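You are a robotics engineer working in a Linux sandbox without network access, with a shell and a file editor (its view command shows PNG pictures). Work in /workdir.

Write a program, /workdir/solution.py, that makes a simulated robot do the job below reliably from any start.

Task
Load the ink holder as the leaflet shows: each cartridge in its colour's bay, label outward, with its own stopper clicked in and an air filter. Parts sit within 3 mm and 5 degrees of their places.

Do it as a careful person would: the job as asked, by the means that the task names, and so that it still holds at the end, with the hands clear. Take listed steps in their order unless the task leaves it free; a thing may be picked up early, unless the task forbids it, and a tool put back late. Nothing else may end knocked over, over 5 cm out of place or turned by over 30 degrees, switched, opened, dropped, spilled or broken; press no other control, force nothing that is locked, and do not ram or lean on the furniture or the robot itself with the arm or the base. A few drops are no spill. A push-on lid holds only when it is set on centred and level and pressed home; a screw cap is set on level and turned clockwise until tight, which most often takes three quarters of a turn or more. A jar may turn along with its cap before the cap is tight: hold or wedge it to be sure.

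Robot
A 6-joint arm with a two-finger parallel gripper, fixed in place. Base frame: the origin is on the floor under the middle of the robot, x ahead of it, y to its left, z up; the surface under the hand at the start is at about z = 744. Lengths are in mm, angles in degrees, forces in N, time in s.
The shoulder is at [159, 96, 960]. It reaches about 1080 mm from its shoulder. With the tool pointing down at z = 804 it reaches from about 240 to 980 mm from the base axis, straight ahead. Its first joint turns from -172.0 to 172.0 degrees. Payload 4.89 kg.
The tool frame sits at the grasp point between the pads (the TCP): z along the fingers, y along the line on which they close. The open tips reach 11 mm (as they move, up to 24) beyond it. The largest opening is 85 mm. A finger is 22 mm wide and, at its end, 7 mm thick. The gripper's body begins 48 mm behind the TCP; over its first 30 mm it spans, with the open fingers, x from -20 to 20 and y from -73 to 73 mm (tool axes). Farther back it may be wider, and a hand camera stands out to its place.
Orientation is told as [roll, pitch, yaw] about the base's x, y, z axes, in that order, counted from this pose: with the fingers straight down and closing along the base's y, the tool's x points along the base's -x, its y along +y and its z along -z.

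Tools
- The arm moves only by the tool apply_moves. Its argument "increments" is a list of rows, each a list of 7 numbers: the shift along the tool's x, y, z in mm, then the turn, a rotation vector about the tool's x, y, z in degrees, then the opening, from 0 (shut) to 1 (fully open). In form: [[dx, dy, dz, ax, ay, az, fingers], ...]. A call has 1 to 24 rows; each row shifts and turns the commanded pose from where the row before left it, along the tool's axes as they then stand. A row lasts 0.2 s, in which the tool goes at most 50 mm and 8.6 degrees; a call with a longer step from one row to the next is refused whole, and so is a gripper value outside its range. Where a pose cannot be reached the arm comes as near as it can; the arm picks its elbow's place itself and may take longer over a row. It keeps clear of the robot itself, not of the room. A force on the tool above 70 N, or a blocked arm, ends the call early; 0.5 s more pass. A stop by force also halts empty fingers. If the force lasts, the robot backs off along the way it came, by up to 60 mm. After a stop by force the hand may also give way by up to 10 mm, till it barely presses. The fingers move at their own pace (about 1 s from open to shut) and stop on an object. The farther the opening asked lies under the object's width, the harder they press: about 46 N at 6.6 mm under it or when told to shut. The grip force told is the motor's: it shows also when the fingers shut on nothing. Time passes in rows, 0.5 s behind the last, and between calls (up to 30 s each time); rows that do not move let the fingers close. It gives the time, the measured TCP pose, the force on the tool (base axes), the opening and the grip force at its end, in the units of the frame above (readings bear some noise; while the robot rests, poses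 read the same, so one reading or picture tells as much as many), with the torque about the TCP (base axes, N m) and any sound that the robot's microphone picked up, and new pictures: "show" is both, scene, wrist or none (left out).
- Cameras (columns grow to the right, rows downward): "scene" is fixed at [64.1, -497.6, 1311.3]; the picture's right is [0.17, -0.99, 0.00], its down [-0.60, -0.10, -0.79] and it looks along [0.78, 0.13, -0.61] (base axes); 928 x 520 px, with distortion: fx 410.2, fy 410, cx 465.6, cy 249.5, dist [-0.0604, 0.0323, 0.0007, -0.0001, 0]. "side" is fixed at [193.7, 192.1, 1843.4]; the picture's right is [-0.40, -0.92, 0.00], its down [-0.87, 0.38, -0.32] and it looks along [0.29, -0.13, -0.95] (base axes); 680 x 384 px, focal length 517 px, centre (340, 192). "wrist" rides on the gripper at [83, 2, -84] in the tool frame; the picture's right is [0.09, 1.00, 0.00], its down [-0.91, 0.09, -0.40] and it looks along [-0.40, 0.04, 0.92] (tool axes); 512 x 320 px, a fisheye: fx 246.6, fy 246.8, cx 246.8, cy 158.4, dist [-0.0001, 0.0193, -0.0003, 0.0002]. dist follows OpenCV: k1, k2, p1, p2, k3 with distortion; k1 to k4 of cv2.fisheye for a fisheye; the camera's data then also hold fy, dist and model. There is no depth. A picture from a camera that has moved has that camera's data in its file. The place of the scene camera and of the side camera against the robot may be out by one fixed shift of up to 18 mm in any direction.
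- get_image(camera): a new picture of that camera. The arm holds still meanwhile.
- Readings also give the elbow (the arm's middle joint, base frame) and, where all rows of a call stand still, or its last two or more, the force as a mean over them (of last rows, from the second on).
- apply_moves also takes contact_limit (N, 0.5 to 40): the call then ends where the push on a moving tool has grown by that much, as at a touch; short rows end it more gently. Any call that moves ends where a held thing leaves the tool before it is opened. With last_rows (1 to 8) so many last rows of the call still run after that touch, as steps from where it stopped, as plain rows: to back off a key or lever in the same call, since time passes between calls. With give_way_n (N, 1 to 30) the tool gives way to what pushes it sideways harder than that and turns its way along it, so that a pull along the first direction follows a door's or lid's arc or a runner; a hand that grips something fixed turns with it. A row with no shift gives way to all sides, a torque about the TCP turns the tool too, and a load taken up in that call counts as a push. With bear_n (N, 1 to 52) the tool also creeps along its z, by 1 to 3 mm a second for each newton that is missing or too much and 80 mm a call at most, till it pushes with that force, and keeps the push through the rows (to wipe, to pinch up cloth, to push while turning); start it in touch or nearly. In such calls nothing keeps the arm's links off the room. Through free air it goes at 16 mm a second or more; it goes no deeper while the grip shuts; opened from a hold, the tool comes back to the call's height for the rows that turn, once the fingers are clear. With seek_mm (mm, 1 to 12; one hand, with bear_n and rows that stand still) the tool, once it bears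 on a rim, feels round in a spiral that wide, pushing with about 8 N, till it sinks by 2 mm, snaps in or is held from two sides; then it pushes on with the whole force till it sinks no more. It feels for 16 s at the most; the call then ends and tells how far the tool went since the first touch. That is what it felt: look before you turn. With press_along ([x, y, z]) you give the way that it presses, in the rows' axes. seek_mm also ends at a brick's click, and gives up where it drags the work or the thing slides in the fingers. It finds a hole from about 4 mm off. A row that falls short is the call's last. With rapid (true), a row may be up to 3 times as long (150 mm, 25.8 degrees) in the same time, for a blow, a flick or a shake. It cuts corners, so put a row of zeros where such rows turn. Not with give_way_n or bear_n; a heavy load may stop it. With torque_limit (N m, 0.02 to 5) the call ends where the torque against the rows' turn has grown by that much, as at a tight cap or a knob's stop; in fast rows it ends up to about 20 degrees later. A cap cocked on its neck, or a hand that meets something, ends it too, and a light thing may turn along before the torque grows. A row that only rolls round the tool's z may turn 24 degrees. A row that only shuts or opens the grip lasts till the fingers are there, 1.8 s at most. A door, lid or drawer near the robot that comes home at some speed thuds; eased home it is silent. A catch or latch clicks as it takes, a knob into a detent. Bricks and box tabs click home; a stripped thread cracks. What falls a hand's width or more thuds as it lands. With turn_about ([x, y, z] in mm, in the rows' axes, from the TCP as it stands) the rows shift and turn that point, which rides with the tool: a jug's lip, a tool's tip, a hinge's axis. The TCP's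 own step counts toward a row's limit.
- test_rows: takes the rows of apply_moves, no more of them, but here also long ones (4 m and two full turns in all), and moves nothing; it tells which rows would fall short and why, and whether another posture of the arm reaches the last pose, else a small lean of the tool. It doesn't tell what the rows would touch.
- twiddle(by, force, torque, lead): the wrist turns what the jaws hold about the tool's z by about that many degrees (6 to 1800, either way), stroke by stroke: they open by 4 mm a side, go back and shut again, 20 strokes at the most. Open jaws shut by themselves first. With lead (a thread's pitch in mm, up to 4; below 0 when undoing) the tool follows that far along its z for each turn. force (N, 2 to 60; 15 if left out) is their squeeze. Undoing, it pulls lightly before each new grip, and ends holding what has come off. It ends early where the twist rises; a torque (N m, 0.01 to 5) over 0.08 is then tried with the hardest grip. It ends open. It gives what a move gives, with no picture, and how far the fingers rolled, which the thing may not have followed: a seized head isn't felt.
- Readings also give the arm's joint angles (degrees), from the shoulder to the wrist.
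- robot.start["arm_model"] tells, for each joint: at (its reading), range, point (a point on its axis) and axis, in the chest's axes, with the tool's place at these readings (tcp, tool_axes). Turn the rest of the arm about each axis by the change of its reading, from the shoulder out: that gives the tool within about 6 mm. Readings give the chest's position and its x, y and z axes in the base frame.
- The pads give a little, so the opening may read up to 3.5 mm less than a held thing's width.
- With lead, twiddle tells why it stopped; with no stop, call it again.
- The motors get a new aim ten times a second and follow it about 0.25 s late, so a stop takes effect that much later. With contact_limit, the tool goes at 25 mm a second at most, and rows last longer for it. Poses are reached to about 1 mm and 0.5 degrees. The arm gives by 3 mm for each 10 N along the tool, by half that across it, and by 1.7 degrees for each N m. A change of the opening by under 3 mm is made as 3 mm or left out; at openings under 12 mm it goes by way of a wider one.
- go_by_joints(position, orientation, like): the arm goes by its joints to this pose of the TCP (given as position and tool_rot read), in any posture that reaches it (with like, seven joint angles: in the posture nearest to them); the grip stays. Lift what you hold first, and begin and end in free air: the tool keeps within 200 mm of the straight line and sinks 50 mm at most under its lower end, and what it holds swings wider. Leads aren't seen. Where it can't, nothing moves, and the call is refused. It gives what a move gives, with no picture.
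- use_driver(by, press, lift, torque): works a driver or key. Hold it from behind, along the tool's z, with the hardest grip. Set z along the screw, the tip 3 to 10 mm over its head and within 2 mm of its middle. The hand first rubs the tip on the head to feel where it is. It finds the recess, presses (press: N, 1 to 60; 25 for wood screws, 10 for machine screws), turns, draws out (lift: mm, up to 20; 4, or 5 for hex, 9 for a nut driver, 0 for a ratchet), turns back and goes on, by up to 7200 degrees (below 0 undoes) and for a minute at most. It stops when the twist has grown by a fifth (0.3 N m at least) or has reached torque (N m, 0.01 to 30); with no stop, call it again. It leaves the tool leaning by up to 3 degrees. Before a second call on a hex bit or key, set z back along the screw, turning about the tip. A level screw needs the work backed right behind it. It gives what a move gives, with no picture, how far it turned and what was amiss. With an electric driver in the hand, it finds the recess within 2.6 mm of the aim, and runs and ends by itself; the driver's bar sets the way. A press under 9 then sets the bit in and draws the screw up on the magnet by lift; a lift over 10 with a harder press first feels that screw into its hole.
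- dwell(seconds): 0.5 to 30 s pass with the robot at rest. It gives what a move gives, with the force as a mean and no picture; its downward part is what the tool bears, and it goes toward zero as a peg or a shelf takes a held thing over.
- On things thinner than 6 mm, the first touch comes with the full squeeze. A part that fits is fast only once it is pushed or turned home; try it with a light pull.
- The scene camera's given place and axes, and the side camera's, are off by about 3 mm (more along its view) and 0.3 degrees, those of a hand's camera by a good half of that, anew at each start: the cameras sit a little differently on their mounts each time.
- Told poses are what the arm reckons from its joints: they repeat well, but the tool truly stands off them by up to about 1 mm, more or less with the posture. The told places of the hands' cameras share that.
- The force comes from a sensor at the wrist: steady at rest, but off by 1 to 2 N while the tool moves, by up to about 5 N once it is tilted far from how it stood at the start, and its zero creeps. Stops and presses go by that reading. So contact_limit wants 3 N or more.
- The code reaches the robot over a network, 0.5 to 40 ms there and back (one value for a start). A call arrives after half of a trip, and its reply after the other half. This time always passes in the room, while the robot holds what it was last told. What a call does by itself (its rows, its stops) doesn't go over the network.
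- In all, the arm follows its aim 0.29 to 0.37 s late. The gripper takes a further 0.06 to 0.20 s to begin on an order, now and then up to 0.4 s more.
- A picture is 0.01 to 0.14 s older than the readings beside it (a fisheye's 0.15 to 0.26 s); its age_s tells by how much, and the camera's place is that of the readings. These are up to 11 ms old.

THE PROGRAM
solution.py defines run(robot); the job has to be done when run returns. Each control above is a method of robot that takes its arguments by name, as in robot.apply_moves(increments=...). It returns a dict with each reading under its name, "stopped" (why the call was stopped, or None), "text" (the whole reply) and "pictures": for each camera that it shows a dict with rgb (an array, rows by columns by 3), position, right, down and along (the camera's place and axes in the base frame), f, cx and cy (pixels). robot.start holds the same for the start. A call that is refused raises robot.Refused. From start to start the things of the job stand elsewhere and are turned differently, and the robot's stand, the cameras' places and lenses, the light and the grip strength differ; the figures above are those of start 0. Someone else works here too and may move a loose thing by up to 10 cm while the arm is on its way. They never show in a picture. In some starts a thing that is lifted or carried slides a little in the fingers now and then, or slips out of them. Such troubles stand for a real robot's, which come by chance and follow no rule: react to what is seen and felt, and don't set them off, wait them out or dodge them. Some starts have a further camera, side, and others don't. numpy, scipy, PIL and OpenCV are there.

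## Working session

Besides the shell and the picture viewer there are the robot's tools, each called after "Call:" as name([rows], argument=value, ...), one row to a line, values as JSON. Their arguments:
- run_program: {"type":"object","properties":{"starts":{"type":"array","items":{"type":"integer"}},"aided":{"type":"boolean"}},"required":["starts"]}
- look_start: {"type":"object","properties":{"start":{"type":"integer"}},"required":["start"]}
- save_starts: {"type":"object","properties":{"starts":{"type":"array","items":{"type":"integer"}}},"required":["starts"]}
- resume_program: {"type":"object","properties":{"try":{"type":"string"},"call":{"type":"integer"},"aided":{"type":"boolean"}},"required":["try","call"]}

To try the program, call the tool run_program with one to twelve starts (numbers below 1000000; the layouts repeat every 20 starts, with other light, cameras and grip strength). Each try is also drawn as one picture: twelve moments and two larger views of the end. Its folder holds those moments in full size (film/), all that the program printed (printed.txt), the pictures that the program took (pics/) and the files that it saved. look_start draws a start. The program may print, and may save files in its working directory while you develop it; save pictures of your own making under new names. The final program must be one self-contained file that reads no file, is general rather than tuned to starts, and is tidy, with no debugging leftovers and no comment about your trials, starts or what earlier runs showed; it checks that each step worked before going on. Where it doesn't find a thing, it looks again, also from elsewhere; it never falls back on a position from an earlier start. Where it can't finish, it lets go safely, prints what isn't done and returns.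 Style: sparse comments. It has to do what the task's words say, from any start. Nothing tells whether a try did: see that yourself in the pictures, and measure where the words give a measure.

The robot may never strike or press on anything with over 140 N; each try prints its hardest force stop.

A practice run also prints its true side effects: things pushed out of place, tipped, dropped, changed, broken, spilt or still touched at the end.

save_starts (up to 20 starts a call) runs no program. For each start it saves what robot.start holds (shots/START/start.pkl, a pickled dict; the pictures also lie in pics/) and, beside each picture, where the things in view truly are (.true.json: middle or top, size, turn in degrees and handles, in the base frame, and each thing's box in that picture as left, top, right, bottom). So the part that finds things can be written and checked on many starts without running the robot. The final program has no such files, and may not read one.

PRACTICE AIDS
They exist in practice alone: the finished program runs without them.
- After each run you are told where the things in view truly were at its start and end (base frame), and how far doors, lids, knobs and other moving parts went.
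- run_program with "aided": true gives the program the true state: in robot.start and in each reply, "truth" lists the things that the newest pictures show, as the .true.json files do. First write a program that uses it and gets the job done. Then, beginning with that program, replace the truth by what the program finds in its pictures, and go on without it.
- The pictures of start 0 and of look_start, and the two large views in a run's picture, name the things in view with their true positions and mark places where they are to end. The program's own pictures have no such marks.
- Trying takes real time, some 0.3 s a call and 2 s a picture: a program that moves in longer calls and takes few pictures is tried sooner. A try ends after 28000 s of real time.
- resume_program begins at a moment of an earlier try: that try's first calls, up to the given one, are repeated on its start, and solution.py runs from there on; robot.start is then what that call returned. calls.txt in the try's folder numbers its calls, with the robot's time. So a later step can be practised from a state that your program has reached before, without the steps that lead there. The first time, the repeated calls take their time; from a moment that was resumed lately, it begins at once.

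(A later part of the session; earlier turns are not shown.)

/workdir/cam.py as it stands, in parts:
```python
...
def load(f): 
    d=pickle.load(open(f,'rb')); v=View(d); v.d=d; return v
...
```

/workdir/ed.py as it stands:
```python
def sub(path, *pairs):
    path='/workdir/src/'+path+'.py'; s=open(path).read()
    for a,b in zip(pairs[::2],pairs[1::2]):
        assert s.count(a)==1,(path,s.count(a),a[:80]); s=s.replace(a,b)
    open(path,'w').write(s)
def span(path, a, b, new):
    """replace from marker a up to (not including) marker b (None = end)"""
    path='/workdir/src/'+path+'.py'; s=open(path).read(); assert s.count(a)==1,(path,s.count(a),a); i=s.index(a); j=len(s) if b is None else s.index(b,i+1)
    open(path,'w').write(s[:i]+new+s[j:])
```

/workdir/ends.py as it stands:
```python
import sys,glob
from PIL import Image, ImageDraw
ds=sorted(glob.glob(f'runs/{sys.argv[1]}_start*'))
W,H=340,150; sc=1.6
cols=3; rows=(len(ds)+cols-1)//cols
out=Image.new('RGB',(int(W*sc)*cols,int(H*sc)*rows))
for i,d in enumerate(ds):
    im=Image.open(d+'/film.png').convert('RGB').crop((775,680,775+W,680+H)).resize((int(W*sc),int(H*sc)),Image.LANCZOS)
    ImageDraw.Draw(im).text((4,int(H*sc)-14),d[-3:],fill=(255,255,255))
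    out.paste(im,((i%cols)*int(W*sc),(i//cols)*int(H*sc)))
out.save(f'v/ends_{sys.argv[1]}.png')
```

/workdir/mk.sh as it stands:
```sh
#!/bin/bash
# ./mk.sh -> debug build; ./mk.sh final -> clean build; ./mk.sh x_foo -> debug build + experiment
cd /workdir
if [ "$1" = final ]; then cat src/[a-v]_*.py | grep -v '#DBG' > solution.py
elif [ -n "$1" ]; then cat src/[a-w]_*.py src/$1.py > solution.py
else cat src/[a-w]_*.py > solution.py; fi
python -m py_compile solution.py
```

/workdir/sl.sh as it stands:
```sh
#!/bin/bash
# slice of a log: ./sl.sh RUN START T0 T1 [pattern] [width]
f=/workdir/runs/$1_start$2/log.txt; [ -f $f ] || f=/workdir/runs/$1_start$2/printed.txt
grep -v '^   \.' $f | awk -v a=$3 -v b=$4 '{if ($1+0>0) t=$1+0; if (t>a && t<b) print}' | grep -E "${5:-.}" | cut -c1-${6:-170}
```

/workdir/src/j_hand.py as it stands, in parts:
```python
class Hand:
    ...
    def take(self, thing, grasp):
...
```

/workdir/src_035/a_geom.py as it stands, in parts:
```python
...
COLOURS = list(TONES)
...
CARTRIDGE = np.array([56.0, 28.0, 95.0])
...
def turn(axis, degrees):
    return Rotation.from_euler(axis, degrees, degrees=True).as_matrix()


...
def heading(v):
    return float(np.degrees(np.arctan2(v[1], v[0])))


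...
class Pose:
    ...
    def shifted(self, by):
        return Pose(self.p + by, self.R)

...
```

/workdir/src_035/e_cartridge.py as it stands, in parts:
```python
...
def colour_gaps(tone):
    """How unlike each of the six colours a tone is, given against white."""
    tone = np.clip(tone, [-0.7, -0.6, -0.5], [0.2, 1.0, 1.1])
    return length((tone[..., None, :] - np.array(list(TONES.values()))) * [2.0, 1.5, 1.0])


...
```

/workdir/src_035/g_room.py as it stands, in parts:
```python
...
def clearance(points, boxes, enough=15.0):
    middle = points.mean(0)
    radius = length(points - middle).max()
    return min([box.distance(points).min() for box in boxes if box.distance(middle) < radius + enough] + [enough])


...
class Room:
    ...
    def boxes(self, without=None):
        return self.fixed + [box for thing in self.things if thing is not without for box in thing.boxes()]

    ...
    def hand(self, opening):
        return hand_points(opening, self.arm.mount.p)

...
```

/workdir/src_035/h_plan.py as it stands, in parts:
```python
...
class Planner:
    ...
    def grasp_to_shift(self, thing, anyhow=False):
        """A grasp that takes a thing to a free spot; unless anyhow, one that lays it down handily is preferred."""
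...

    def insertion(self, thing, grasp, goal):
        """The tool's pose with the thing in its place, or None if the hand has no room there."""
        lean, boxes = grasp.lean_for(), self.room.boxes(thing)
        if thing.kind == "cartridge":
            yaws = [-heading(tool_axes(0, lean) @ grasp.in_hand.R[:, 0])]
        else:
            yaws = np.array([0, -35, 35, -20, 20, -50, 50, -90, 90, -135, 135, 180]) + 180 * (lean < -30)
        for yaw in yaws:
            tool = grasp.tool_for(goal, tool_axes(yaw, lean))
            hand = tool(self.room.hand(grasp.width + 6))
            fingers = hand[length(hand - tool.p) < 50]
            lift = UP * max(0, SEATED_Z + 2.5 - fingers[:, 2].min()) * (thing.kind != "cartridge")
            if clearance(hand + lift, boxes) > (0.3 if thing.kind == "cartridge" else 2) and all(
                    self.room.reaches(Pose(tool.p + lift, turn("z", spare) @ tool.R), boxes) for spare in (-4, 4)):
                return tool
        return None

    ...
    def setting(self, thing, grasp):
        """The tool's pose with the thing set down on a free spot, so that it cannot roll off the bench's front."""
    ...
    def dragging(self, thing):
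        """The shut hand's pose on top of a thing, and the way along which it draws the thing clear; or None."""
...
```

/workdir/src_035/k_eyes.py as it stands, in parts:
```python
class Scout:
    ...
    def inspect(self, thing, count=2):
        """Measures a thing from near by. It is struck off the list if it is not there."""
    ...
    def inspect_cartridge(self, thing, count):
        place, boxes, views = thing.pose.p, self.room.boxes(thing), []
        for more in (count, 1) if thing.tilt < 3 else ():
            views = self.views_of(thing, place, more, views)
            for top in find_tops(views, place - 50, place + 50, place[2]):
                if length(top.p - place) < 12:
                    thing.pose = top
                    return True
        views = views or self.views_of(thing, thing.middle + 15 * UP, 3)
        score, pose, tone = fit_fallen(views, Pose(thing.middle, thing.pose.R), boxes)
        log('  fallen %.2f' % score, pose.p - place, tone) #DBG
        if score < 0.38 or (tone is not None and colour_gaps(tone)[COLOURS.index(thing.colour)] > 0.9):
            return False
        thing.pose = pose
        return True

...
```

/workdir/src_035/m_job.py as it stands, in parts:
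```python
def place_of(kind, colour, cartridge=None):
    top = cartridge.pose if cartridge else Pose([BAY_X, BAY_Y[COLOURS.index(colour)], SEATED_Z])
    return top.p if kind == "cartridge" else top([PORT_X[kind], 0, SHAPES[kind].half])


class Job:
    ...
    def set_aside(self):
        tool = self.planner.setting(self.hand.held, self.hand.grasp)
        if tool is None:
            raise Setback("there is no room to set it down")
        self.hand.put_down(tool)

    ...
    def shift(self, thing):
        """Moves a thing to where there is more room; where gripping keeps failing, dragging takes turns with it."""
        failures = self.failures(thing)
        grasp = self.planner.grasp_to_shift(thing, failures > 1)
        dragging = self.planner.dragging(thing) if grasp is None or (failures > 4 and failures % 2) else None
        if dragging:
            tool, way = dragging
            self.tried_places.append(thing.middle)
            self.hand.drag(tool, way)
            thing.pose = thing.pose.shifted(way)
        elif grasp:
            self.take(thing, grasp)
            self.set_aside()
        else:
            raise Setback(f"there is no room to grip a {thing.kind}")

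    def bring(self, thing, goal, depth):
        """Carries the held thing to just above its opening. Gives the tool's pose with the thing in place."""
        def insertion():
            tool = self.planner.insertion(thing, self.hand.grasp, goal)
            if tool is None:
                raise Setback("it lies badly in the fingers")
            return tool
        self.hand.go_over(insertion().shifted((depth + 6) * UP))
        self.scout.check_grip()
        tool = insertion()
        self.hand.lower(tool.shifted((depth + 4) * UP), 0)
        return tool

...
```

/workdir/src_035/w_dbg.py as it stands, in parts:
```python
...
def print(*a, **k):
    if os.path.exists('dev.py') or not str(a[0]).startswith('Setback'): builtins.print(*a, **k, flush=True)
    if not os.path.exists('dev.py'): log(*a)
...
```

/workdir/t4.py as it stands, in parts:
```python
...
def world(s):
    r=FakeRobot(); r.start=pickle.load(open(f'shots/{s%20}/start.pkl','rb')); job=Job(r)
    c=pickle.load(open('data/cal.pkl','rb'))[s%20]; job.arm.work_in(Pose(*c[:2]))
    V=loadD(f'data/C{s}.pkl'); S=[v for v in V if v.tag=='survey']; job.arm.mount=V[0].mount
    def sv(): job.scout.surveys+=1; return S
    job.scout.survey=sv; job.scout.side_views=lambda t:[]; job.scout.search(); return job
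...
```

View /workdir/v/a.png

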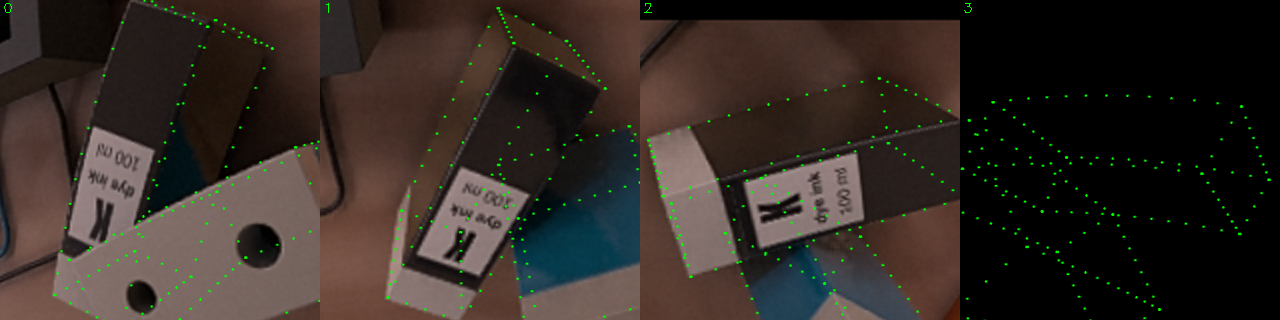

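```bash
cd /workdir && python - <<'E'
from ed import *
sub('h_plan','''    def insertion(self, thing, grasp, goal):
''','''    def blockers(self, thing):
        """The loose things that stand where the hand would grip a thing if they were not there."""
        things = self.room.things
        self.room.things = [other for other in things if other.done]
        grasp = self.grasp_to_shift(thing, anyhow=True)
        self.room.things = things
        loose = [other for other in things if grasp and not other.done and other is not thing]
        return [other for other in loose if clearance(grasp.tool(self.room.hand(grasp.opening)), other.boxes()) < 5]

    def insertion(self, thing, grasp, goal):
''')
sub('m_job','''        grasp = self.planner.grasp_to_shift(thing, failures > 1)
        dragging''','''        grasp = self.planner.grasp_to_shift(thing, failures > 1)
        if grasp is None and self.make_room(thing):
            if not self.scout.inspect(thing):
                return
            grasp = self.planner.grasp_to_shift(thing, failures > 1)
        dragging''','''    def bring(self, thing, goal, depth):
''','''    def make_room(self, thing):
        """Sets aside the loose things that keep the hand from a thing. False if none was moved."""
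        moved = False
        for other in self.planner.blockers(thing):
            grasp = self.scout.inspect(other) and self.planner.grasp_to_shift(other)
            if grasp:
                self.take(other, grasp)
                self.set_aside()
                moved = True
        return moved

    def bring(self, thing, goal, depth):
''')
sub('k_eyes','''        if score < 0.38 or (tone is not None and colour_gaps(tone)[COLOURS.index(thing.colour)] > 0.9):
''','''        if score < 0.38 or (tone is not None and thing.colour and colour_gaps(tone)[COLOURS.index(thing.colour)] > 0.9):
''')
E
cat > t7.py <<'E'
from t4 import *
rng=np.random.default_rng(1)
import collections
for s in map(int,sys.argv[1:]):
    job=world(s); P=job.planner; room=job.room
    L=[t for t in room.things if t.kind=='cartridge']
    for t in L:
        if t.colour is None: t.colour=[c for c in COLOURS if c not in [u.colour for u in L]][0]
    C={t.colour:t for t in L}; res=collections.Counter()
    for col in COLOURS:
      c=C[col]; p0=c.pose.p.copy()
      for k in range(6):
        keep=[(t,t.pose) for t in room.things]
        while True:
            R=turn('z',rng.uniform(0,360))@turn('y',90)@turn('z',90*rng.integers(4)); h=abs(R[2])@CARTRIDGE/2
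            u=rng.random(); p=np.r_[(p0*u+(1-u)*place_of('cartridge',col))[:2]+rng.normal(size=2)*50,h]
            c.pose=Pose(p,R)@Pose([0,0,47.5])
            if 0<clearance(c.pose(c.points),room.boxes(c))<6 and p[0]>-240: break
        seq=''
        for step in range(6):
            if c.tilt<1: seq+='.'; break
            g=P.grasp_to_shift(c)
            if g is None:
                for o in P.blockers(c):
                    q=P.grasp_to_shift(o)
                    if q: o.pose=P.setting(o,q)@q.in_hand; seq+='B' if o.kind=='cartridge' else 'b'
                    else: seq+='n'
                if seq[-1:] in 'Bbn': g=P.grasp_to_shift(c)
            if g: c.pose=P.setting(c,g)@g.in_hand; seq+='s'
            else:
                d=P.dragging(c)
                if d: c.pose=c.pose.shifted(d[1]); seq+='d'
                else: seq+='X'; break
        res[seq]+=1
        if not seq.endswith('.'): print('  ',s,col,p,heading(R[:,2])//1,seq,c.middle,flush=True)
        for t,q in keep: t.pose=q
      c.pose=Pose(place_of('cartridge',col)); c.done=True
    print(s,dict(res),flush=True)
E
(timeout 550 python t7.py 100 102 105 | grep -v -E '^   0' > /tmp/a.txt &  timeout 550 python t7.py 111 113 117 | grep -v -E '^   0' > /tmp/b.txt; wait); cat /tmp/a.txt /tmp/b.txt
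```

```text
Traceback (most recent call last):
  File "/workdir/t7.py", line 38, in <module>
    print(s,dict(res),flush=True)
    ~~~~~^^^^^^^^^^^^^^^^^^^^^^^^
  File "/workdir/src/w_dbg.py", line 11, in print
    if os.path.exists('dev.py') or not str(a[0]).startswith('Setback'): builtins.print(*a, **k, flush=True)
                                                                        ~~~~~~~~~~~~~~^^^^^^^^^^^^^^^^^^^^^
TypeError: print() got multiple values for keyword argument 'flush'
Traceback (most recent call last):
  File "/workdir/t7.py", line 38, in <module>
    print(s,dict(res),flush=True)
    ~~~~~^^^^^^^^^^^^^^^^^^^^^^^^
  File "/workdir/src/w_dbg.py", line 11, in print
    if os.path.exists('dev.py') or not str(a[0]).startswith('Setback'): builtins.print(*a, **k, flush=True)
                                                                        ~~~~~~~~~~~~~~^^^^^^^^^^^^^^^^^^^^^
TypeError: print() got multiple values for keyword argument 'flush'
```

```bash
cd /workdir && sed -i 's/,flush=True//' t7.py; (timeout 550 python t7.py 100 102 105 | grep -v -E '^   0' > /tmp/a.txt &  timeout 550 python t7.py 111 113 117 | grep -v -E '^   0' > /tmp/b.txt; wait); cat /tmp/a.txt /tmp/b.txt
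```

```text
100 {'ss.': 29, 'dss.': 1, 'ds.': 2, 's.': 4}
102 {'ss.': 26, 's.': 3, 'ds.': 3, 'Bs.': 1, 'dss.': 1, 'Bss.': 1, 'dds.': 1}
105 {'ss.': 24, 's.': 8, 'Bss.': 3, 'ds.': 1}
111 {'s.': 8, 'ds.': 3, 'ss.': 23, 'Bss.': 1, 'dss.': 1}
113 {'ss.': 19, 's.': 10, 'Bss.': 2, 'ddss.': 1, 'dss.': 4}
117 {'ss.': 25, 'Bss.': 1, 's.': 6, 'Bs.': 1, 'ds.': 1, 'dss.': 2}
```

```bash
cd /workdir && grep -n "model" src/x_exp.py | head -3; sed -n '160,185p' runs/036_start538/calls.txt | tr '\n' ';' | sed 's/ s apply_moves//g'; ./mk.sh && python - <<'E'
import pickle,numpy as np
def L(x): return x.tolist() if isinstance(x,np.ndarray) else [L(i) for i in x] if isinstance(x,(list,tuple)) else {k:L(v) for k,v in x.items()} if isinstance(x,dict) else x
m=L(pickle.load(open('shots/18/start.pkl','rb'))['arm_model'])
open('solution.py','a').write('''
_run=run
def run(robot):
    r=robot.apply_moves(increments=[[0,0,0,0,0,0,1]]*3,show='wrist')
    robot.start.update(r); robot.start.setdefault('arm_model',%r)
    _run(robot)
'''%m)
E
```

```text
65:    robot.start.setdefault('arm_model',d['model']); robot.start['pictures']={'wrist':robot.get_image(camera='wrist')['pictures']['wrist']}
160 363.2;161 365.7;162 366.8;163 369.3;164 370.4;165 372.9;166 374.1;167 376.6;168 377.7;169 380.2;170 381.3;171 383.8;172 384.9;173 387.5;174 388.6;175 391.1;176 392.2;177 394.7;178 395.8;179 398.4;180 399.5;181 402.0;182 403.1;183 405.6;184 406.7;185 409.1;
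```

Call:
resume_program(try="036_start538", call=200)

```text
start 538: the program ran to its end; ended at 2652 s after 1002 calls; force stops 0; side effects: none; picture: runs/037_start538/film.png
truly, at the start (base frame, mm): black ink cartridge middle [644.0, 243.0, 797.0], turned -139.0 degrees; air filter middle [820.0, -53.0, 765.0], turned -136.0 degrees; cyan ink cartridge middle [826.0, 131.0, 797.0], turned -172.0 degrees; air filter middle [807.0, -265.0, 765.0], turned -134.0 degrees; magenta ink cartridge middle [566.0, 73.0, 797.0], turned -90.0 degrees; air filter middle [570.0, -271.0, 765.0], turned -162.0 degrees; yellow ink cartridge middle [664.0, 77.0, 797.0], turned -91.0 degrees; air filter middle [575.0, -23.0, 765.0], turned 17.0 degrees; orange ink cartridge middle [773.0, 253.0, 797.0], turned -156.0 degrees; air filter middle [877.0, -268.0, 765.0], turned 103.0 degrees; grey ink cartridge middle [631.0, 396.0, 797.0], turned -59.0 degrees; air filter middle [626.0, -262.0, 765.0], turned 149.0 degrees; black stopper middle [614.0, -505.0, 757.0], turned 146.0 degrees; cyan stopper middle [563.0, -385.0, 757.0], turned -56.0 degrees; magenta stopper middle [639.0, -44.0, 757.0], turned -77.0 degrees; yellow stopper middle [612.0, -197.0, 757.0], turned 14.0 degrees
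truly, at the end (base frame, mm): black ink cartridge middle [721.0, 33.0, 809.0], turned -89.0 degrees; air filter middle [737.0, -14.0, 859.0], turned -136.0 degrees; cyan ink cartridge middle [723.0, -14.0, 809.0], turned -89.0 degrees; air filter middle [736.0, 33.0, 859.0], turned -164.0 degrees; magenta ink cartridge middle [723.0, -61.0, 809.0], turned -89.0 degrees; air filter middle [738.0, -155.0, 859.0], turned -161.0 degrees; yellow ink cartridge middle [724.0, -108.0, 809.0], turned -89.0 degrees; air filter middle [737.0, -61.0, 859.0], turned 18.0 degrees; orange ink cartridge middle [724.0, -155.0, 809.0], turned -89.0 degrees; air filter middle [738.0, -108.0, 859.0], turned 104.0 degrees; grey ink cartridge middle [724.0, -202.0, 809.0], turned -89.0 degrees; air filter middle [739.0, -201.0, 859.0], turned -116.0 degrees; black stopper middle [707.0, 33.0, 859.0], turned 171.0 degrees; cyan stopper middle [708.0, -14.0, 859.0], turned -180.0 degrees; magenta stopper middle [708.0, -61.0, 859.0], turned -133.0 degrees; yellow stopper middle [709.0, -108.0, 859.0], turned 170.0 degrees
The holder is loaded.
```

```bash
cd /workdir && ./sl.sh 037 538 0 1050 'take|inspect|put down|Setback|drag|DONE|STOP|fallen ' 150 | head -40
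```

```text
 635 inspect True filter None [-89.9 -91.6   9.5] tilt 90 head -93 
 654 take filter None sq False lean -90 hold 4.0 [ 0.  -2.5 14.3] -> [ 0.3 -2.4 14.3] left -2.0 open 45.5 w 30.8 68.1
 666 put down [-143.3 -250.2   24.6] left -1.2 30.8
 736   fallen 0.49 [ 0.   0.3 -0.2] None
 736 inspect True cartridge black [130.  151.9  27.8] tilt 90 head -30 
 746 inspect True cartridge cyan [111.5 214.4  95. ] tilt 0 head -76 
 761 take cartridge cyan sq True lean 0 hold 3.7 [ 0.   0.  -6.1] -> [ 0.1 -0.3 -5.9] left 0.2 open 42.0 w 28.1 67.4
 773 put down [-144.9  275.    89.1] left 0.1 28.1
 792   fallen 0.49 [-0.2 -0.1  0.2] None
 792 inspect True cartridge black [129.8 151.8  28. ] tilt 90 head -30 
 808 take cartridge black sq True lean 90 hold 3.1 [-20.    0.   13.8] -> [-19.9   0.3  13.9] left 0.0 open 42.0 w 28.1 67.8
 823 put down [-129.6  -69.6   42. ] left 4.9 28.1
 846   fallen 0.48 [1.7 2.1 0. ] None
 846 inspect True cartridge black [-141.8  -81.3   28. ] tilt 89 head -135 
 862 take cartridge black sq True lean -44 hold 3.1 [13.8  0.  -0.6] -> [13.3  0.4 -0.7] left -0.4 open 42.0 w 28.1 67.6
 875 put down [-119.2  -50.    85.4] left 2.1 28.1
 895 inspect True cartridge black [-109.9  -50.    95. ] tilt 0 head -0 
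 908 take cartridge black sq True lean 0 hold 3.7 [-0.   0.  -6.1] -> [ 0.5 -0.1 -6.1] left 0.1 open 42.0 w 28.1 67.2
 910 STOP stopped in row 5: the held thing left the tool [-109.9  -44.7  133.1] [-0.1, -0.2, 0.3]
 911 Setback: it slipped out of the fingers.
1044 inspect True cartridge black [-107.3  -50.2   95. ] tilt 0 head -0 
```

```bash
cd /workdir && ./mk.sh final && python lint.py; awk 'length>120' solution.py; cp solution.py final_038.py; rm -rf src_038; cp -r src src_038; diff final_035.py solution.py; md5sum solution.py
```

```text
unused global []
1295a1296,1304
>     def blockers(self, thing):
>         """The loose things that stand where the hand would grip a thing if they were not there."""
>         things = self.room.things
>         self.room.things = [other for other in things if other.done]
>         grasp = self.grasp_to_shift(thing, anyhow=True)
>         self.room.things = things
>         loose = [other for other in things if grasp and not other.done and other is not thing]
>         return [other for other in loose if clearance(grasp.tool(self.room.hand(grasp.opening)), other.boxes()) < 5]
> 
1724c1733
<         if score < 0.38 or (tone is not None and colour_gaps(tone)[COLOURS.index(thing.colour)] > 0.9):
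---
>         if score < 0.38 or (tone is not None and thing.colour and colour_gaps(tone)[COLOURS.index(thing.colour)] > 0.9):
1913a1923,1926
>         if grasp is None and self.make_room(thing):
>             if not self.scout.inspect(thing):
>                 return
>             grasp = self.planner.grasp_to_shift(thing, failures > 1)
1924a1938,1948
> 
>     def make_room(self, thing):
>         """Sets aside the loose things that keep the hand from a thing. False if none was moved."""
>         moved = False
>         for other in self.planner.blockers(thing):
>             grasp = self.scout.inspect(other) and self.planner.grasp_to_shift(other)
>             if grasp:
>                 self.take(other, grasp)
>                 self.set_aside()
>                 moved = True
>         return moved
2c4b7e92294fca158b624592b9ca6f61  solution.py
```

Call:
run_program(starts=[550,551,552,553,554,555,556,557,558,559])

```text
start 550: the program ran to its end; ended at 1532 s after 742 calls; force stops 0; side effects: none; picture: runs/038_start550/film.png
truly, at the start (base frame, mm): black ink cartridge middle [460.0, 434.0, 783.0], turned 48.0 degrees; air filter middle [814.0, 134.0, 751.0], turned 38.0 degrees; cyan ink cartridge middle [743.0, 309.0, 783.0], turned -126.0 degrees; air filter middle [445.0, 25.0, 751.0], turned -10.0 degrees; magenta ink cartridge middle [681.0, 420.0, 783.0], turned -34.0 degrees; air filter middle [503.0, -13.0, 751.0], turned -55.0 degrees; yellow ink cartridge middle [607.0, 452.0, 783.0], turned 26.0 degrees; air filter middle [780.0, -18.0, 751.0], turned 59.0 degrees; orange ink cartridge middle [512.0, 324.0, 783.0], turned 116.0 degrees; air filter middle [568.0, -68.0, 751.0], turned -136.0 degrees; grey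 ink cartridge middle [583.0, 376.0, 783.0], turned -17.0 degrees; air filter middle [751.0, -323.0, 751.0], turned 0.0 degrees; black stopper middle [535.0, -268.0, 743.0], turned -25.0 degrees; cyan stopper middle [592.0, 120.0, 743.0], turned -105.0 degrees; magenta stopper middle [556.0, 6.0, 743.0], turned -20.0 degrees; yellow stopper middle [631.0, -263.0, 746.0], turned 178.0 degrees
truly, at the end (base frame, mm): black ink cartridge middle [644.0, 223.0, 795.0], turned -85.0 degrees; air filter middle [662.0, 177.0, 845.0], turned 39.0 degrees; cyan ink cartridge middle [648.0, 175.0, 795.0], turned -85.0 degrees; air filter middle [675.0, 36.0, 845.0], turned -10.0 degrees; magenta ink cartridge middle [652.0, 129.0, 795.0], turned -85.0 degrees; air filter middle [667.0, 130.0, 845.0], turned -55.0 degrees; yellow ink cartridge middle [657.0, 82.0, 795.0], turned -85.0 degrees; air filter middle [659.0, 224.0, 845.0], turned 60.0 degrees; orange ink cartridge middle [660.0, 35.0, 795.0], turned -85.0 degrees; air filter middle [671.0, 83.0, 845.0], turned -136.0 degrees; grey ink cartridge middle [665.0, -12.0, 795.0], turned -85.0 degrees; air filter middle [679.0, -11.0, 845.0], turned 0.0 degrees; black stopper middle [630.0, 222.0, 845.0], turned -176.0 degrees; cyan stopper middle [634.0, 174.0, 845.0], turned -153.0 degrees; magenta stopper middle [638.0, 127.0, 845.0], turned 154.0 degrees; yellow stopper middle [642.0, 80.0, 845.0], turned -159.0 degrees
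The holder is loaded.

start 551: the program ran to its end; ended at 1984 s after 909 calls; force stops 0; side effects: none; picture: runs/038_start551/film.png
truly, at the start (base frame, mm): black ink cartridge middle [520.0, -10.0, 778.0], turned 176.0 degrees; air filter middle [629.0, -124.0, 746.0], turned -161.0 degrees; cyan ink cartridge middle [917.0, 319.0, 778.0], turned 6.0 degrees; air filter middle [819.0, -459.0, 746.0], turned -131.0 degrees; magenta ink cartridge middle [726.0, 271.0, 778.0], turned -16.0 degrees; air filter middle [771.0, -287.0, 740.0], turned 14.0 degrees; yellow ink cartridge middle [820.0, 177.0, 778.0], turned -179.0 degrees; air filter middle [580.0, -533.0, 746.0], turned -94.0 degrees; orange ink cartridge middle [823.0, 31.0, 778.0], turned 80.0 degrees; air filter middle [489.0, -219.0, 746.0], turned 121.0 degrees; grey ink cartridge middle [606.0, 194.0, 778.0], turned -93.0 degrees; air filter middle [772.0, -310.0, 746.0], turned -138.0 degrees; black stopper middle [551.0, -469.0, 738.0], turned 3.0 degrees; cyan stopper middle [775.0, -562.0, 738.0], turned -99.0 degrees; magenta stopper middle [861.0, -232.0, 740.0], turned 90.0 degrees; yellow stopper middle [817.0, -140.0, 738.0], turned -15.0 degrees
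truly, at the end (base frame, mm): black ink cartridge middle [733.0, -19.0, 790.0], turned -97.0 degrees; air filter middle [747.0, -20.0, 840.0], turned -161.0 degrees; cyan ink cartridge middle [728.0, -66.0, 790.0], turned -97.0 degrees; air filter middle [724.0, -208.0, 840.0], turned -131.0 degrees; magenta ink cartridge middle [722.0, -113.0, 790.0], turned -97.0 degrees; air filter middle [742.0, -68.0, 840.0], turned -53.0 degrees; yellow ink cartridge middle [716.0, -159.0, 790.0], turned -97.0 degrees; air filter middle [720.0, -255.0, 840.0], turned -93.0 degrees; orange ink cartridge middle [710.0, -206.0, 790.0], turned -97.0 degrees; air filter middle [731.0, -161.0, 840.0], turned 121.0 degrees; grey ink cartridge middle [705.0, -253.0, 790.0], turned -97.0 degrees; air filter middle [737.0, -114.0, 840.0], turned -69.0 degrees; black stopper middle [718.0, -17.0, 839.0], turned 141.0 degrees; cyan stopper middle [713.0, -65.0, 839.0], turned 136.0 degrees; magenta stopper middle [708.0, -111.0, 839.0], turned -176.0 degrees; yellow stopper middle [702.0, -157.0, 839.0], turned 73.0 degrees
Setback: there is no room to grip a stopper.
The holder is loaded.

start 552: the program ran to its end; ended at 1641 s after 797 calls; force stops 0; side effects: none; picture: runs/038_start552/film.png
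truly, at the start (base frame, mm): black ink cartridge middle [852.0, 470.0, 797.0], turned 45.0 degrees; air filter middle [856.0, 103.0, 763.0], turned 64.0 degrees; cyan ink cartridge middle [735.0, 288.0, 797.0], turned -5.0 degrees; air filter middle [798.0, 41.0, 765.0], turned -132.0 degrees; magenta ink cartridge middle [627.0, 292.0, 797.0], turned 176.0 degrees; air filter middle [871.0, -131.0, 765.0], turned -140.0 degrees; yellow ink cartridge middle [655.0, 398.0, 797.0], turned 155.0 degrees; air filter middle [611.0, -33.0, 765.0], turned -178.0 degrees; orange ink cartridge middle [825.0, 406.0, 797.0], turned -106.0 degrees; air filter middle [573.0, 39.0, 765.0], turned 149.0 degrees; grey ink cartridge middle [896.0, 225.0, 797.0], turned -144.0 degrees; air filter middle [570.0, -139.0, 765.0], turned 146.0 degrees; black stopper middle [814.0, -332.0, 757.0], turned -161.0 degrees; cyan stopper middle [786.0, -139.0, 757.0], turned 101.0 degrees; magenta stopper middle [737.0, -20.0, 769.0], turned 174.0 degrees; yellow stopper middle [841.0, 24.0, 757.0], turned -164.0 degrees
truly, at the end (base frame, mm): black ink cartridge middle [742.0, 167.0, 809.0], turned -91.0 degrees; air filter middle [755.0, 119.0, 859.0], turned -154.0 degrees; cyan ink cartridge middle [741.0, 120.0, 809.0], turned -91.0 degrees; air filter middle [756.0, 166.0, 859.0], turned -132.0 degrees; magenta ink cartridge middle [740.0, 72.0, 809.0], turned -91.0 degrees; air filter middle [753.0, -22.0, 859.0], turned -140.0 degrees; yellow ink cartridge middle [739.0, 26.0, 809.0], turned -91.0 degrees; air filter middle [754.0, 25.0, 859.0], turned -177.0 degrees; orange ink cartridge middle [738.0, -22.0, 809.0], turned -92.0 degrees; air filter middle [754.0, 72.0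, 859.0], turned 149.0 degrees; grey ink cartridge middle [738.0, -69.0, 809.0], turned -91.0 degrees; air filter middle [752.0, -69.0, 859.0], turned 147.0 degrees; black stopper middle [727.0, 167.0, 858.0], turned -147.0 degrees; cyan stopper middle [726.0, 120.0, 858.0], turned -173.0 degrees; magenta stopper middle [725.0, 73.0, 858.0], turned -153.0 degrees; yellow stopper middle [725.0, 26.0, 858.0], turned 7.0 degrees
Setback: there is no room to grip a stopper.
The holder is loaded.

start 553: the program ran to its end; ended at 1702 s after 811 calls; force stops 0; side effects: none; picture: runs/038_start553/film.png
truly, at the start (base frame, mm): black ink cartridge middle [690.0, 394.0, 780.0], turned -31.0 degrees; air filter middle [689.0, 10.0, 748.0], turned 63.0 degrees; cyan ink cartridge middle [529.0, 279.0, 780.0], turned -11.0 degrees; air filter middle [766.0, 20.0, 760.0], turned -160.0 degrees; magenta ink cartridge middle [626.0, 286.0, 780.0], turned -88.0 degrees; air filter middle [606.0, -217.0, 748.0], turned 102.0 degrees; yellow ink cartridge middle [566.0, 158.0, 780.0], turned 38.0 degrees; air filter middle [607.0, -125.0, 748.0], turned 4.0 degrees; orange ink cartridge middle [803.0, 441.0, 780.0], turned -175.0 degrees; air filter middle [655.0, -207.0, 748.0], turned -179.0 degrees; grey ink cartridge middle [818.0, 280.0, 780.0], turned 19.0 degrees; air filter middle [655.0, 48.0, 748.0], turned -1.0 degrees; black stopper middle [904.0, -88.0, 740.0], turned 81.0 degrees; cyan stopper middle [673.0, 100.0, 740.0], turned 144.0 degrees; magenta stopper middle [596.0, 24.0, 740.0], turned 123.0 degrees; yellow stopper middle [680.0, -69.0, 740.0], turned -113.0 degrees
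truly, at the end (base frame, mm): black ink cartridge middle [744.0, 202.0, 792.0], turned -86.0 degrees; air filter middle [758.0, 203.0, 842.0], turned 63.0 degrees; cyan ink cartridge middle [747.0, 155.0, 792.0], turned -86.0 degrees; air filter middle [774.0, -32.0, 842.0], turned -4.0 degrees; magenta ink cartridge middle [750.0, 107.0, 792.0], turned -86.0 degrees; air filter middle [770.0, 15.0, 842.0], turned 102.0 degrees; yellow ink cartridge middle [753.0, 61.0, 792.0], turned -86.0 degrees; air filter middle [764.0, 108.0, 842.0], turned 4.0 degrees; orange ink cartridge middle [756.0, 14.0, 792.0], turned -86.0 degrees; air filter middle [767.0, 61.0, 842.0], turned -179.0 degrees; grey ink cartridge middle [760.0, -33.0, 792.0], turned -86.0 degrees; air filter middle [762.0, 156.0, 842.0], turned 0.0 degrees; black stopper middle [729.0, 201.0, 841.0], turned -155.0 degrees; cyan stopper middle [733.0, 154.0, 841.0], turned 148.0 degrees; magenta stopper middle [735.0, 106.0, 841.0], turned -141.0 degrees; yellow stopper middle [738.0, 60.0, 841.0], turned 147.0 degrees
Setback: there is no room to grip a filter.
The holder is loaded.

start 554: the program ran to its end; ended at 1623 s after 780 calls; force stops 0; side effects: none; picture: runs/038_start554/film.png
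truly, at the start (base frame, mm): black ink cartridge middle [670.0, 110.0, 782.0], turned 77.0 degrees; air filter middle [878.0, -386.0, 750.0], turned 133.0 degrees; cyan ink cartridge middle [736.0, 308.0, 782.0], turned -46.0 degrees; air filter middle [669.0, -210.0, 750.0], turned 165.0 degrees; magenta ink cartridge middle [549.0, -116.0, 782.0], turned 12.0 degrees; air filter middle [689.0, -504.0, 750.0], turned -46.0 degrees; yellow ink cartridge middle [720.0, 217.0, 782.0], turned -57.0 degrees; air filter middle [609.0, -236.0, 750.0], turned 103.0 degrees; orange ink cartridge middle [843.0, 90.0, 782.0], turned 173.0 degrees; air filter middle [690.0, -147.0, 750.0], turned -17.0 degrees; grey ink cartridge middle [774.0, 113.0, 782.0], turned -79.0 degrees; air filter middle [827.0, -263.0, 750.0], turned -90.0 degrees; black stopper middle [583.0, -367.0, 742.0], turned 157.0 degrees; cyan stopper middle [705.0, -270.0, 742.0], turned 31.0 degrees; magenta stopper middle [635.0, -530.0, 742.0], turned -99.0 degrees; yellow stopper middle [901.0, -257.0, 742.0], turned 21.0 degrees
truly, at the end (base frame, mm): black ink cartridge middle [763.0, 10.0, 794.0], turned -92.0 degrees; air filter middle [770.0, -179.0, 844.0], turned 133.0 degrees; cyan ink cartridge middle [761.0, -38.0, 794.0], turned -92.0 degrees; air filter middle [778.0, 9.0, 844.0], turned 165.0 degrees; magenta ink cartridge middle [759.0, -85.0, 794.0], turned -92.0 degrees; air filter middle [769.0, -226.0, 844.0], turned -46.0 degrees; yellow ink cartridge middle [758.0, -132.0, 794.0], turned -92.0 degrees; air filter middle [772.0, -133.0, 844.0], turned 103.0 degrees; orange ink cartridge middle [755.0, -179.0, 794.0], turned -92.0 degrees; air filter middle [775.0, -39.0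, 844.0], turned -17.0 degrees; grey ink cartridge middle [754.0, -226.0, 794.0], turned -92.0 degrees; air filter middle [773.0, -85.0, 844.0], turned -105.0 degrees; black stopper middle [749.0, 10.0, 844.0], turned 143.0 degrees; cyan stopper middle [746.0, -37.0, 844.0], turned 129.0 degrees; magenta stopper middle [745.0, -84.0, 844.0], turned -137.0 degrees; yellow stopper middle [743.0, -131.0, 844.0], turned 111.0 degrees
Setback: it slipped out of the fingers.
The holder is loaded.

start 555: the program ran to its end; ended at 1986 s after 981 calls; force stops 0; side effects: none; picture: runs/038_start555/film.png
truly, at the start (base frame, mm): black ink cartridge middle [605.0, 293.0, 778.0], turned 51.0 degrees; air filter middle [785.0, -47.0, 740.0], turned -34.0 degrees; cyan ink cartridge middle [856.0, 185.0, 778.0], turned -28.0 degrees; air filter middle [573.0, -140.0, 746.0], turned -82.0 degrees; magenta ink cartridge middle [520.0, -29.0, 778.0], turned -158.0 degrees; air filter middle [638.0, -204.0, 746.0], turned -121.0 degrees; yellow ink cartridge middle [608.0, 161.0, 778.0], turned -110.0 degrees; air filter middle [803.0, -215.0, 746.0], turned -165.0 degrees; orange ink cartridge middle [600.0, -62.0, 778.0], turned 9.0 degrees; air filter middle [632.0, -145.0, 746.0], turned 150.0 degrees; grey ink cartridge middle [839.0, 297.0, 778.0], turned 30.0 degrees; air filter middle [556.0, -237.0, 746.0], turned -1.0 degrees; cyan stopper middle [669.0, 45.0, 738.0], turned -152.0 degrees; magenta stopper middle [818.0, -413.0, 738.0], turned 166.0 degrees; yellow stopper middle [687.0, -237.0, 738.0], turned -89.0 degrees; orange stopper middle [528.0, -385.0, 738.0], turned 31.0 degrees
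truly, at the end (base frame, mm): black ink cartridge middle [735.0, 76.0, 790.0], turned -95.0 degrees; air filter middle [730.0, -159.0, 840.0], turned 77.0 degrees; cyan ink cartridge middle [731.0, 30.0, 790.0], turned -95.0 degrees; air filter middle [742.0, -18.0, 840.0], turned -82.0 degrees; magenta ink cartridge middle [727.0, -17.0, 790.0], turned -95.0 degrees; air filter middle [738.0, -65.0, 840.0], turned -121.0 degrees; yellow ink cartridge middle [723.0, -64.0, 790.0], turned -95.0 degrees; air filter middle [750.0, 75.0, 840.0], turned -165.0 degrees; orange ink cartridge middle [719.0, -111.0, 790.0], turned -95.0 degrees; air filter middle [746.0, 29.0, 840.0], turned 150.0 degrees; grey ink cartridge middle [716.0, -157.0, 790.0], turned -94.0 degrees; air filter middle [734.0, -113.0, 840.0], turned -1.0 degrees; black stopper middle [720.0, 78.0, 839.0], turned 147.0 degrees; cyan stopper middle [717.0, 31.0, 839.0], turned 167.0 degrees; magenta stopper middle [713.0, -16.0, 839.0], turned 141.0 degrees; yellow stopper middle [709.0, -62.0, 839.0], turned 174.0 degrees
Setback: the fingers met something.
The holder is loaded.

start 556: the program ran to its end; ended at 1825 s after 896 calls; force stops 0; side effects: none; picture: runs/038_start556/film.png
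truly, at the start (base frame, mm): black ink cartridge middle [485.0, 318.0, 781.0], turned -58.0 degrees; air filter middle [623.0, -459.0, 749.0], turned 121.0 degrees; cyan ink cartridge middle [667.0, 384.0, 781.0], turned -180.0 degrees; air filter middle [447.0, -350.0, 743.0], turned 137.0 degrees; magenta ink cartridge middle [474.0, 114.0, 781.0], turned -146.0 degrees; air filter middle [705.0, -205.0, 749.0], turned 178.0 degrees; yellow ink cartridge middle [654.0, 205.0, 781.0], turned 175.0 degrees; air filter middle [382.0, -397.0, 749.0], turned 153.0 degrees; orange ink cartridge middle [461.0, 246.0, 781.0], turned 91.0 degrees; air filter middle [458.0, -52.0, 749.0], turned 116.0 degrees; grey ink cartridge middle [760.0, 132.0, 781.0], turned 179.0 degrees; air filter middle [713.0, -383.0, 749.0], turned -70.0 degrees; black stopper middle [470.0, -1.0, 741.0], turned -42.0 degrees; cyan stopper middle [537.0, -127.0, 741.0], turned 74.0 degrees; magenta stopper middle [721.0, -300.0, 741.0], turned -5.0 degrees; yellow stopper middle [437.0, -96.0, 741.0], turned -71.0 degrees
truly, at the end (base frame, mm): black ink cartridge middle [627.0, 96.0, 793.0], turned -91.0 degrees; air filter middle [637.0, -92.0, 843.0], turned 120.0 degrees; cyan ink cartridge middle [626.0, 49.0, 793.0], turned -91.0 degrees; air filter middle [638.0, -45.0, 843.0], turned 8.0 degrees; magenta ink cartridge middle [624.0, 3.0, 793.0], turned -91.0 degrees; air filter middle [642.0, 96.0, 843.0], turned 172.0 degrees; yellow ink cartridge middle [623.0, -45.0, 793.0], turned -91.0 degrees; air filter middle [636.0, -139.0, 843.0], turned 152.0 degrees; orange ink cartridge middle [623.0, -92.0, 793.0], turned -91.0 degrees; air filter middle [641.0, 49.0, 843.0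], turned 116.0 degrees; grey ink cartridge middle [621.0, -138.0, 793.0], turned -91.0 degrees; air filter middle [639.0, 3.0, 843.0], turned -70.0 degrees; black stopper middle [613.0, 97.0, 843.0], turned 177.0 degrees; cyan stopper middle [612.0, 50.0, 843.0], turned 133.0 degrees; magenta stopper middle [610.0, 4.0, 843.0], turned 128.0 degrees; yellow stopper middle [609.0, -44.0, 843.0], turned 179.0 degrees
Setback: it slipped out of the fingers.
Setback: there is no room to grip a stopper.
Setback: it slipped out of the fingers.
The holder is loaded.

start 557: the program ran to its end; ended at 1444 s after 695 calls; force stops 0; side effects: none; picture: runs/038_start557/film.png
truly, at the start (base frame, mm): black ink cartridge middle [628.0, 390.0, 782.0], turned -143.0 degrees; air filter middle [388.0, -204.0, 750.0], turned -164.0 degrees; cyan ink cartridge middle [689.0, 187.0, 782.0], turned -116.0 degrees; air filter middle [656.0, 110.0, 750.0], turned -140.0 degrees; magenta ink cartridge middle [361.0, 273.0, 782.0], turned 176.0 degrees; air filter middle [568.0, -366.0, 750.0], turned 22.0 degrees; yellow ink cartridge middle [425.0, 208.0, 782.0], turned 5.0 degrees; air filter middle [389.0, -306.0, 750.0], turned -32.0 degrees; orange ink cartridge middle [568.0, 275.0, 782.0], turned -19.0 degrees; air filter middle [695.0, -277.0, 750.0], turned 23.0 degrees; grey ink cartridge middle [590.0, 544.0, 782.0], turned -101.0 degrees; air filter middle [522.0, -375.0, 750.0], turned -92.0 degrees; black stopper middle [721.0, -15.0, 742.0], turned 141.0 degrees; cyan stopper middle [720.0, -162.0, 742.0], turned 120.0 degrees; magenta stopper middle [410.0, -123.0, 742.0], turned 25.0 degrees; yellow stopper middle [431.0, 22.0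, 742.0], turned 161.0 degrees
truly, at the end (base frame, mm): black ink cartridge middle [580.0, 173.0, 794.0], turned -92.0 degrees; air filter middle [593.0, 126.0, 844.0], turned -165.0 degrees; cyan ink cartridge middle [578.0, 126.0, 794.0], turned -92.0 degrees; air filter middle [595.0, 173.0, 844.0], turned -140.0 degrees; magenta ink cartridge middle [576.0, 80.0, 794.0], turned -92.0 degrees; air filter middle [588.0, -15.0, 844.0], turned 22.0 degrees; yellow ink cartridge middle [575.0, 33.0, 794.0], turned -92.0 degrees; air filter middle [590.0, 32.0, 844.0], turned -32.0 degrees; orange ink cartridge middle [573.0, -15.0, 794.0], turned -92.0 degrees; air filter middle [591.0, 79.0, 844.0], turned 23.0 degrees; grey ink cartridge middle [571.0, -62.0, 794.0], turned -92.0 degrees; air filter middle [586.0, -62.0, 844.0], turned -92.0 degrees; black stopper middle [566.0, 174.0, 844.0], turned 167.0 degrees; cyan stopper middle [564.0, 127.0, 844.0], turned 173.0 degrees; magenta stopper middle [562.0, 80.0, 844.0], turned 156.0 degrees; yellow stopper middle [560.0, 33.0, 844.0], turned 143.0 degrees
The holder is loaded.

start 558: the program ran to its end; ended at 1685 s after 793 calls; force stops 0; side effects: none; picture: runs/038_start558/film.png
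truly, at the start (base frame, mm): black ink cartridge middle [644.0, 243.0, 797.0], turned -139.0 degrees; air filter middle [823.0, -48.0, 759.0], turned 165.0 degrees; cyan ink cartridge middle [826.0, 131.0, 797.0], turned -172.0 degrees; air filter middle [807.0, -265.0, 765.0], turned -134.0 degrees; magenta ink cartridge middle [566.0, 73.0, 797.0], turned -90.0 degrees; air filter middle [570.0, -271.0, 765.0], turned -162.0 degrees; yellow ink cartridge middle [664.0, 77.0, 797.0], turned -91.0 degrees; air filter middle [575.0, -23.0, 765.0], turned 17.0 degrees; orange ink cartridge middle [773.0, 253.0, 797.0], turned -156.0 degrees; air filter middle [877.0, -268.0, 765.0], turned 103.0 degrees; grey ink cartridge middle [631.0, 396.0, 797.0], turned -59.0 degrees; air filter middle [626.0, -262.0, 765.0], turned 149.0 degrees; black stopper middle [614.0, -505.0, 757.0], turned 146.0 degrees; cyan stopper middle [563.0, -385.0, 757.0], turned -56.0 degrees; magenta stopper middle [639.0, -44.0, 757.0], turned -77.0 degrees; yellow stopper middle [612.0, -197.0, 757.0], turned 14.0 degrees
truly, at the end (base frame, mm): black ink cartridge middle [722.0, 33.0, 809.0], turned -89.0 degrees; air filter middle [737.0, -61.0, 859.0], turned -30.0 degrees; cyan ink cartridge middle [722.0, -14.0, 809.0], turned -89.0 degrees; air filter middle [736.0, 33.0, 859.0], turned -59.0 degrees; magenta ink cartridge middle [723.0, -61.0, 809.0], turned -89.0 degrees; air filter middle [739.0, -202.0, 859.0], turned -162.0 degrees; yellow ink cartridge middle [723.0, -108.0, 809.0], turned -89.0 degrees; air filter middle [736.0, -14.0, 859.0], turned 18.0 degrees; orange ink cartridge middle [724.0, -155.0, 809.0], turned -89.0 degrees; air filter middle [739.0,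 -155.0, 859.0], turned 103.0 degrees; grey ink cartridge middle [725.0, -202.0, 809.0], turned -89.0 degrees; air filter middle [738.0, -108.0, 859.0], turned 149.0 degrees; black stopper middle [707.0, 33.0, 859.0], turned 146.0 degrees; cyan stopper middle [707.0, -14.0, 859.0], turned -174.0 degrees; magenta stopper middle [708.0, -61.0, 859.0], turned -166.0 degrees; yellow stopper middle [709.0, -108.0, 859.0], turned 168.0 degrees
Setback: the fingers did not close on it as planned.
The holder is loaded.

start 559: the program ran to its end; ended at 2080 s after 959 calls; force stops 0; side effects: none; picture: runs/038_start559/film.png
truly, at the start (base frame, mm): black ink cartridge middle [809.0, 455.0, 789.0], turned -175.0 degrees; air filter middle [692.0, -444.0, 757.0], turned 136.0 degrees; cyan ink cartridge middle [676.0, 383.0, 789.0], turned 101.0 degrees; air filter middle [739.0, -167.0, 757.0], turned -113.0 degrees; magenta ink cartridge middle [812.0, 251.0, 789.0], turned 92.0 degrees; air filter middle [539.0, -52.0, 757.0], turned 80.0 degrees; yellow ink cartridge middle [518.0, 186.0, 789.0], turned 80.0 degrees; air filter middle [436.0, -52.0, 757.0], turned -152.0 degrees; orange ink cartridge middle [657.0, 251.0, 789.0], turned -83.0 degrees; air filter middle [541.0, -97.0, 757.0], turned 20.0 degrees; grey ink cartridge middle [538.0, 305.0, 789.0], turned -180.0 degrees; air filter middle [436.0, -167.0, 757.0], turned -90.0 degrees; black stopper middle [613.0, -164.0, 749.0], turned 3.0 degrees; cyan stopper middle [761.0, -218.0, 749.0], turned 73.0 degrees; magenta stopper middle [587.0, -26.0, 749.0], turned -140.0 degrees; yellow stopper middle [741.0, 48.0, 749.0], turned 66.0 degrees
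truly, at the end (base frame, mm): black ink cartridge middle [671.0, 132.0, 801.0], turned -95.0 degrees; air filter middle [664.0, -104.0, 851.0], turned 135.0 degrees; cyan ink cartridge middle [666.0, 85.0, 801.0], turned -95.0 degrees; air filter middle [676.0, 36.0, 851.0], turned -112.0 degrees; magenta ink cartridge middle [662.0, 38.0, 801.0], turned -95.0 degrees; air filter middle [680.0, 83.0, 851.0], turned 80.0 degrees; yellow ink cartridge middle [658.0, -9.0, 801.0], turned -95.0 degrees; air filter middle [672.0, -11.0, 851.0], turned -160.0 degrees; orange ink cartridge middle [653.0, -56.0, 801.0], turned -95.0 degrees; air filter middle [685.0, 131.0, 851.0], turned 21.0 degrees; grey ink cartridge middle [649.0, -103.0, 801.0], turned -95.0 degrees; air filter middle [668.0, -58.0, 851.0], turned -90.0 degrees; black stopper middle [656.0, 134.0, 851.0], turned -140.0 degrees; cyan stopper middle [651.0, 86.0, 851.0], turned -106.0 degrees; magenta stopper middle [648.0, 39.0, 851.0], turned 152.0 degrees; yellow stopper middle [643.0, -8.0, 851.0], turned 162.0 degrees
Setback: the fingers did not close on it as planned.
Setback: it slipped out of the fingers.
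Setback: it slipped out of the fingers.
The holder is loaded.
```

```bash
cd /workdir && python ends.py 038
```

```text
(no output)
```

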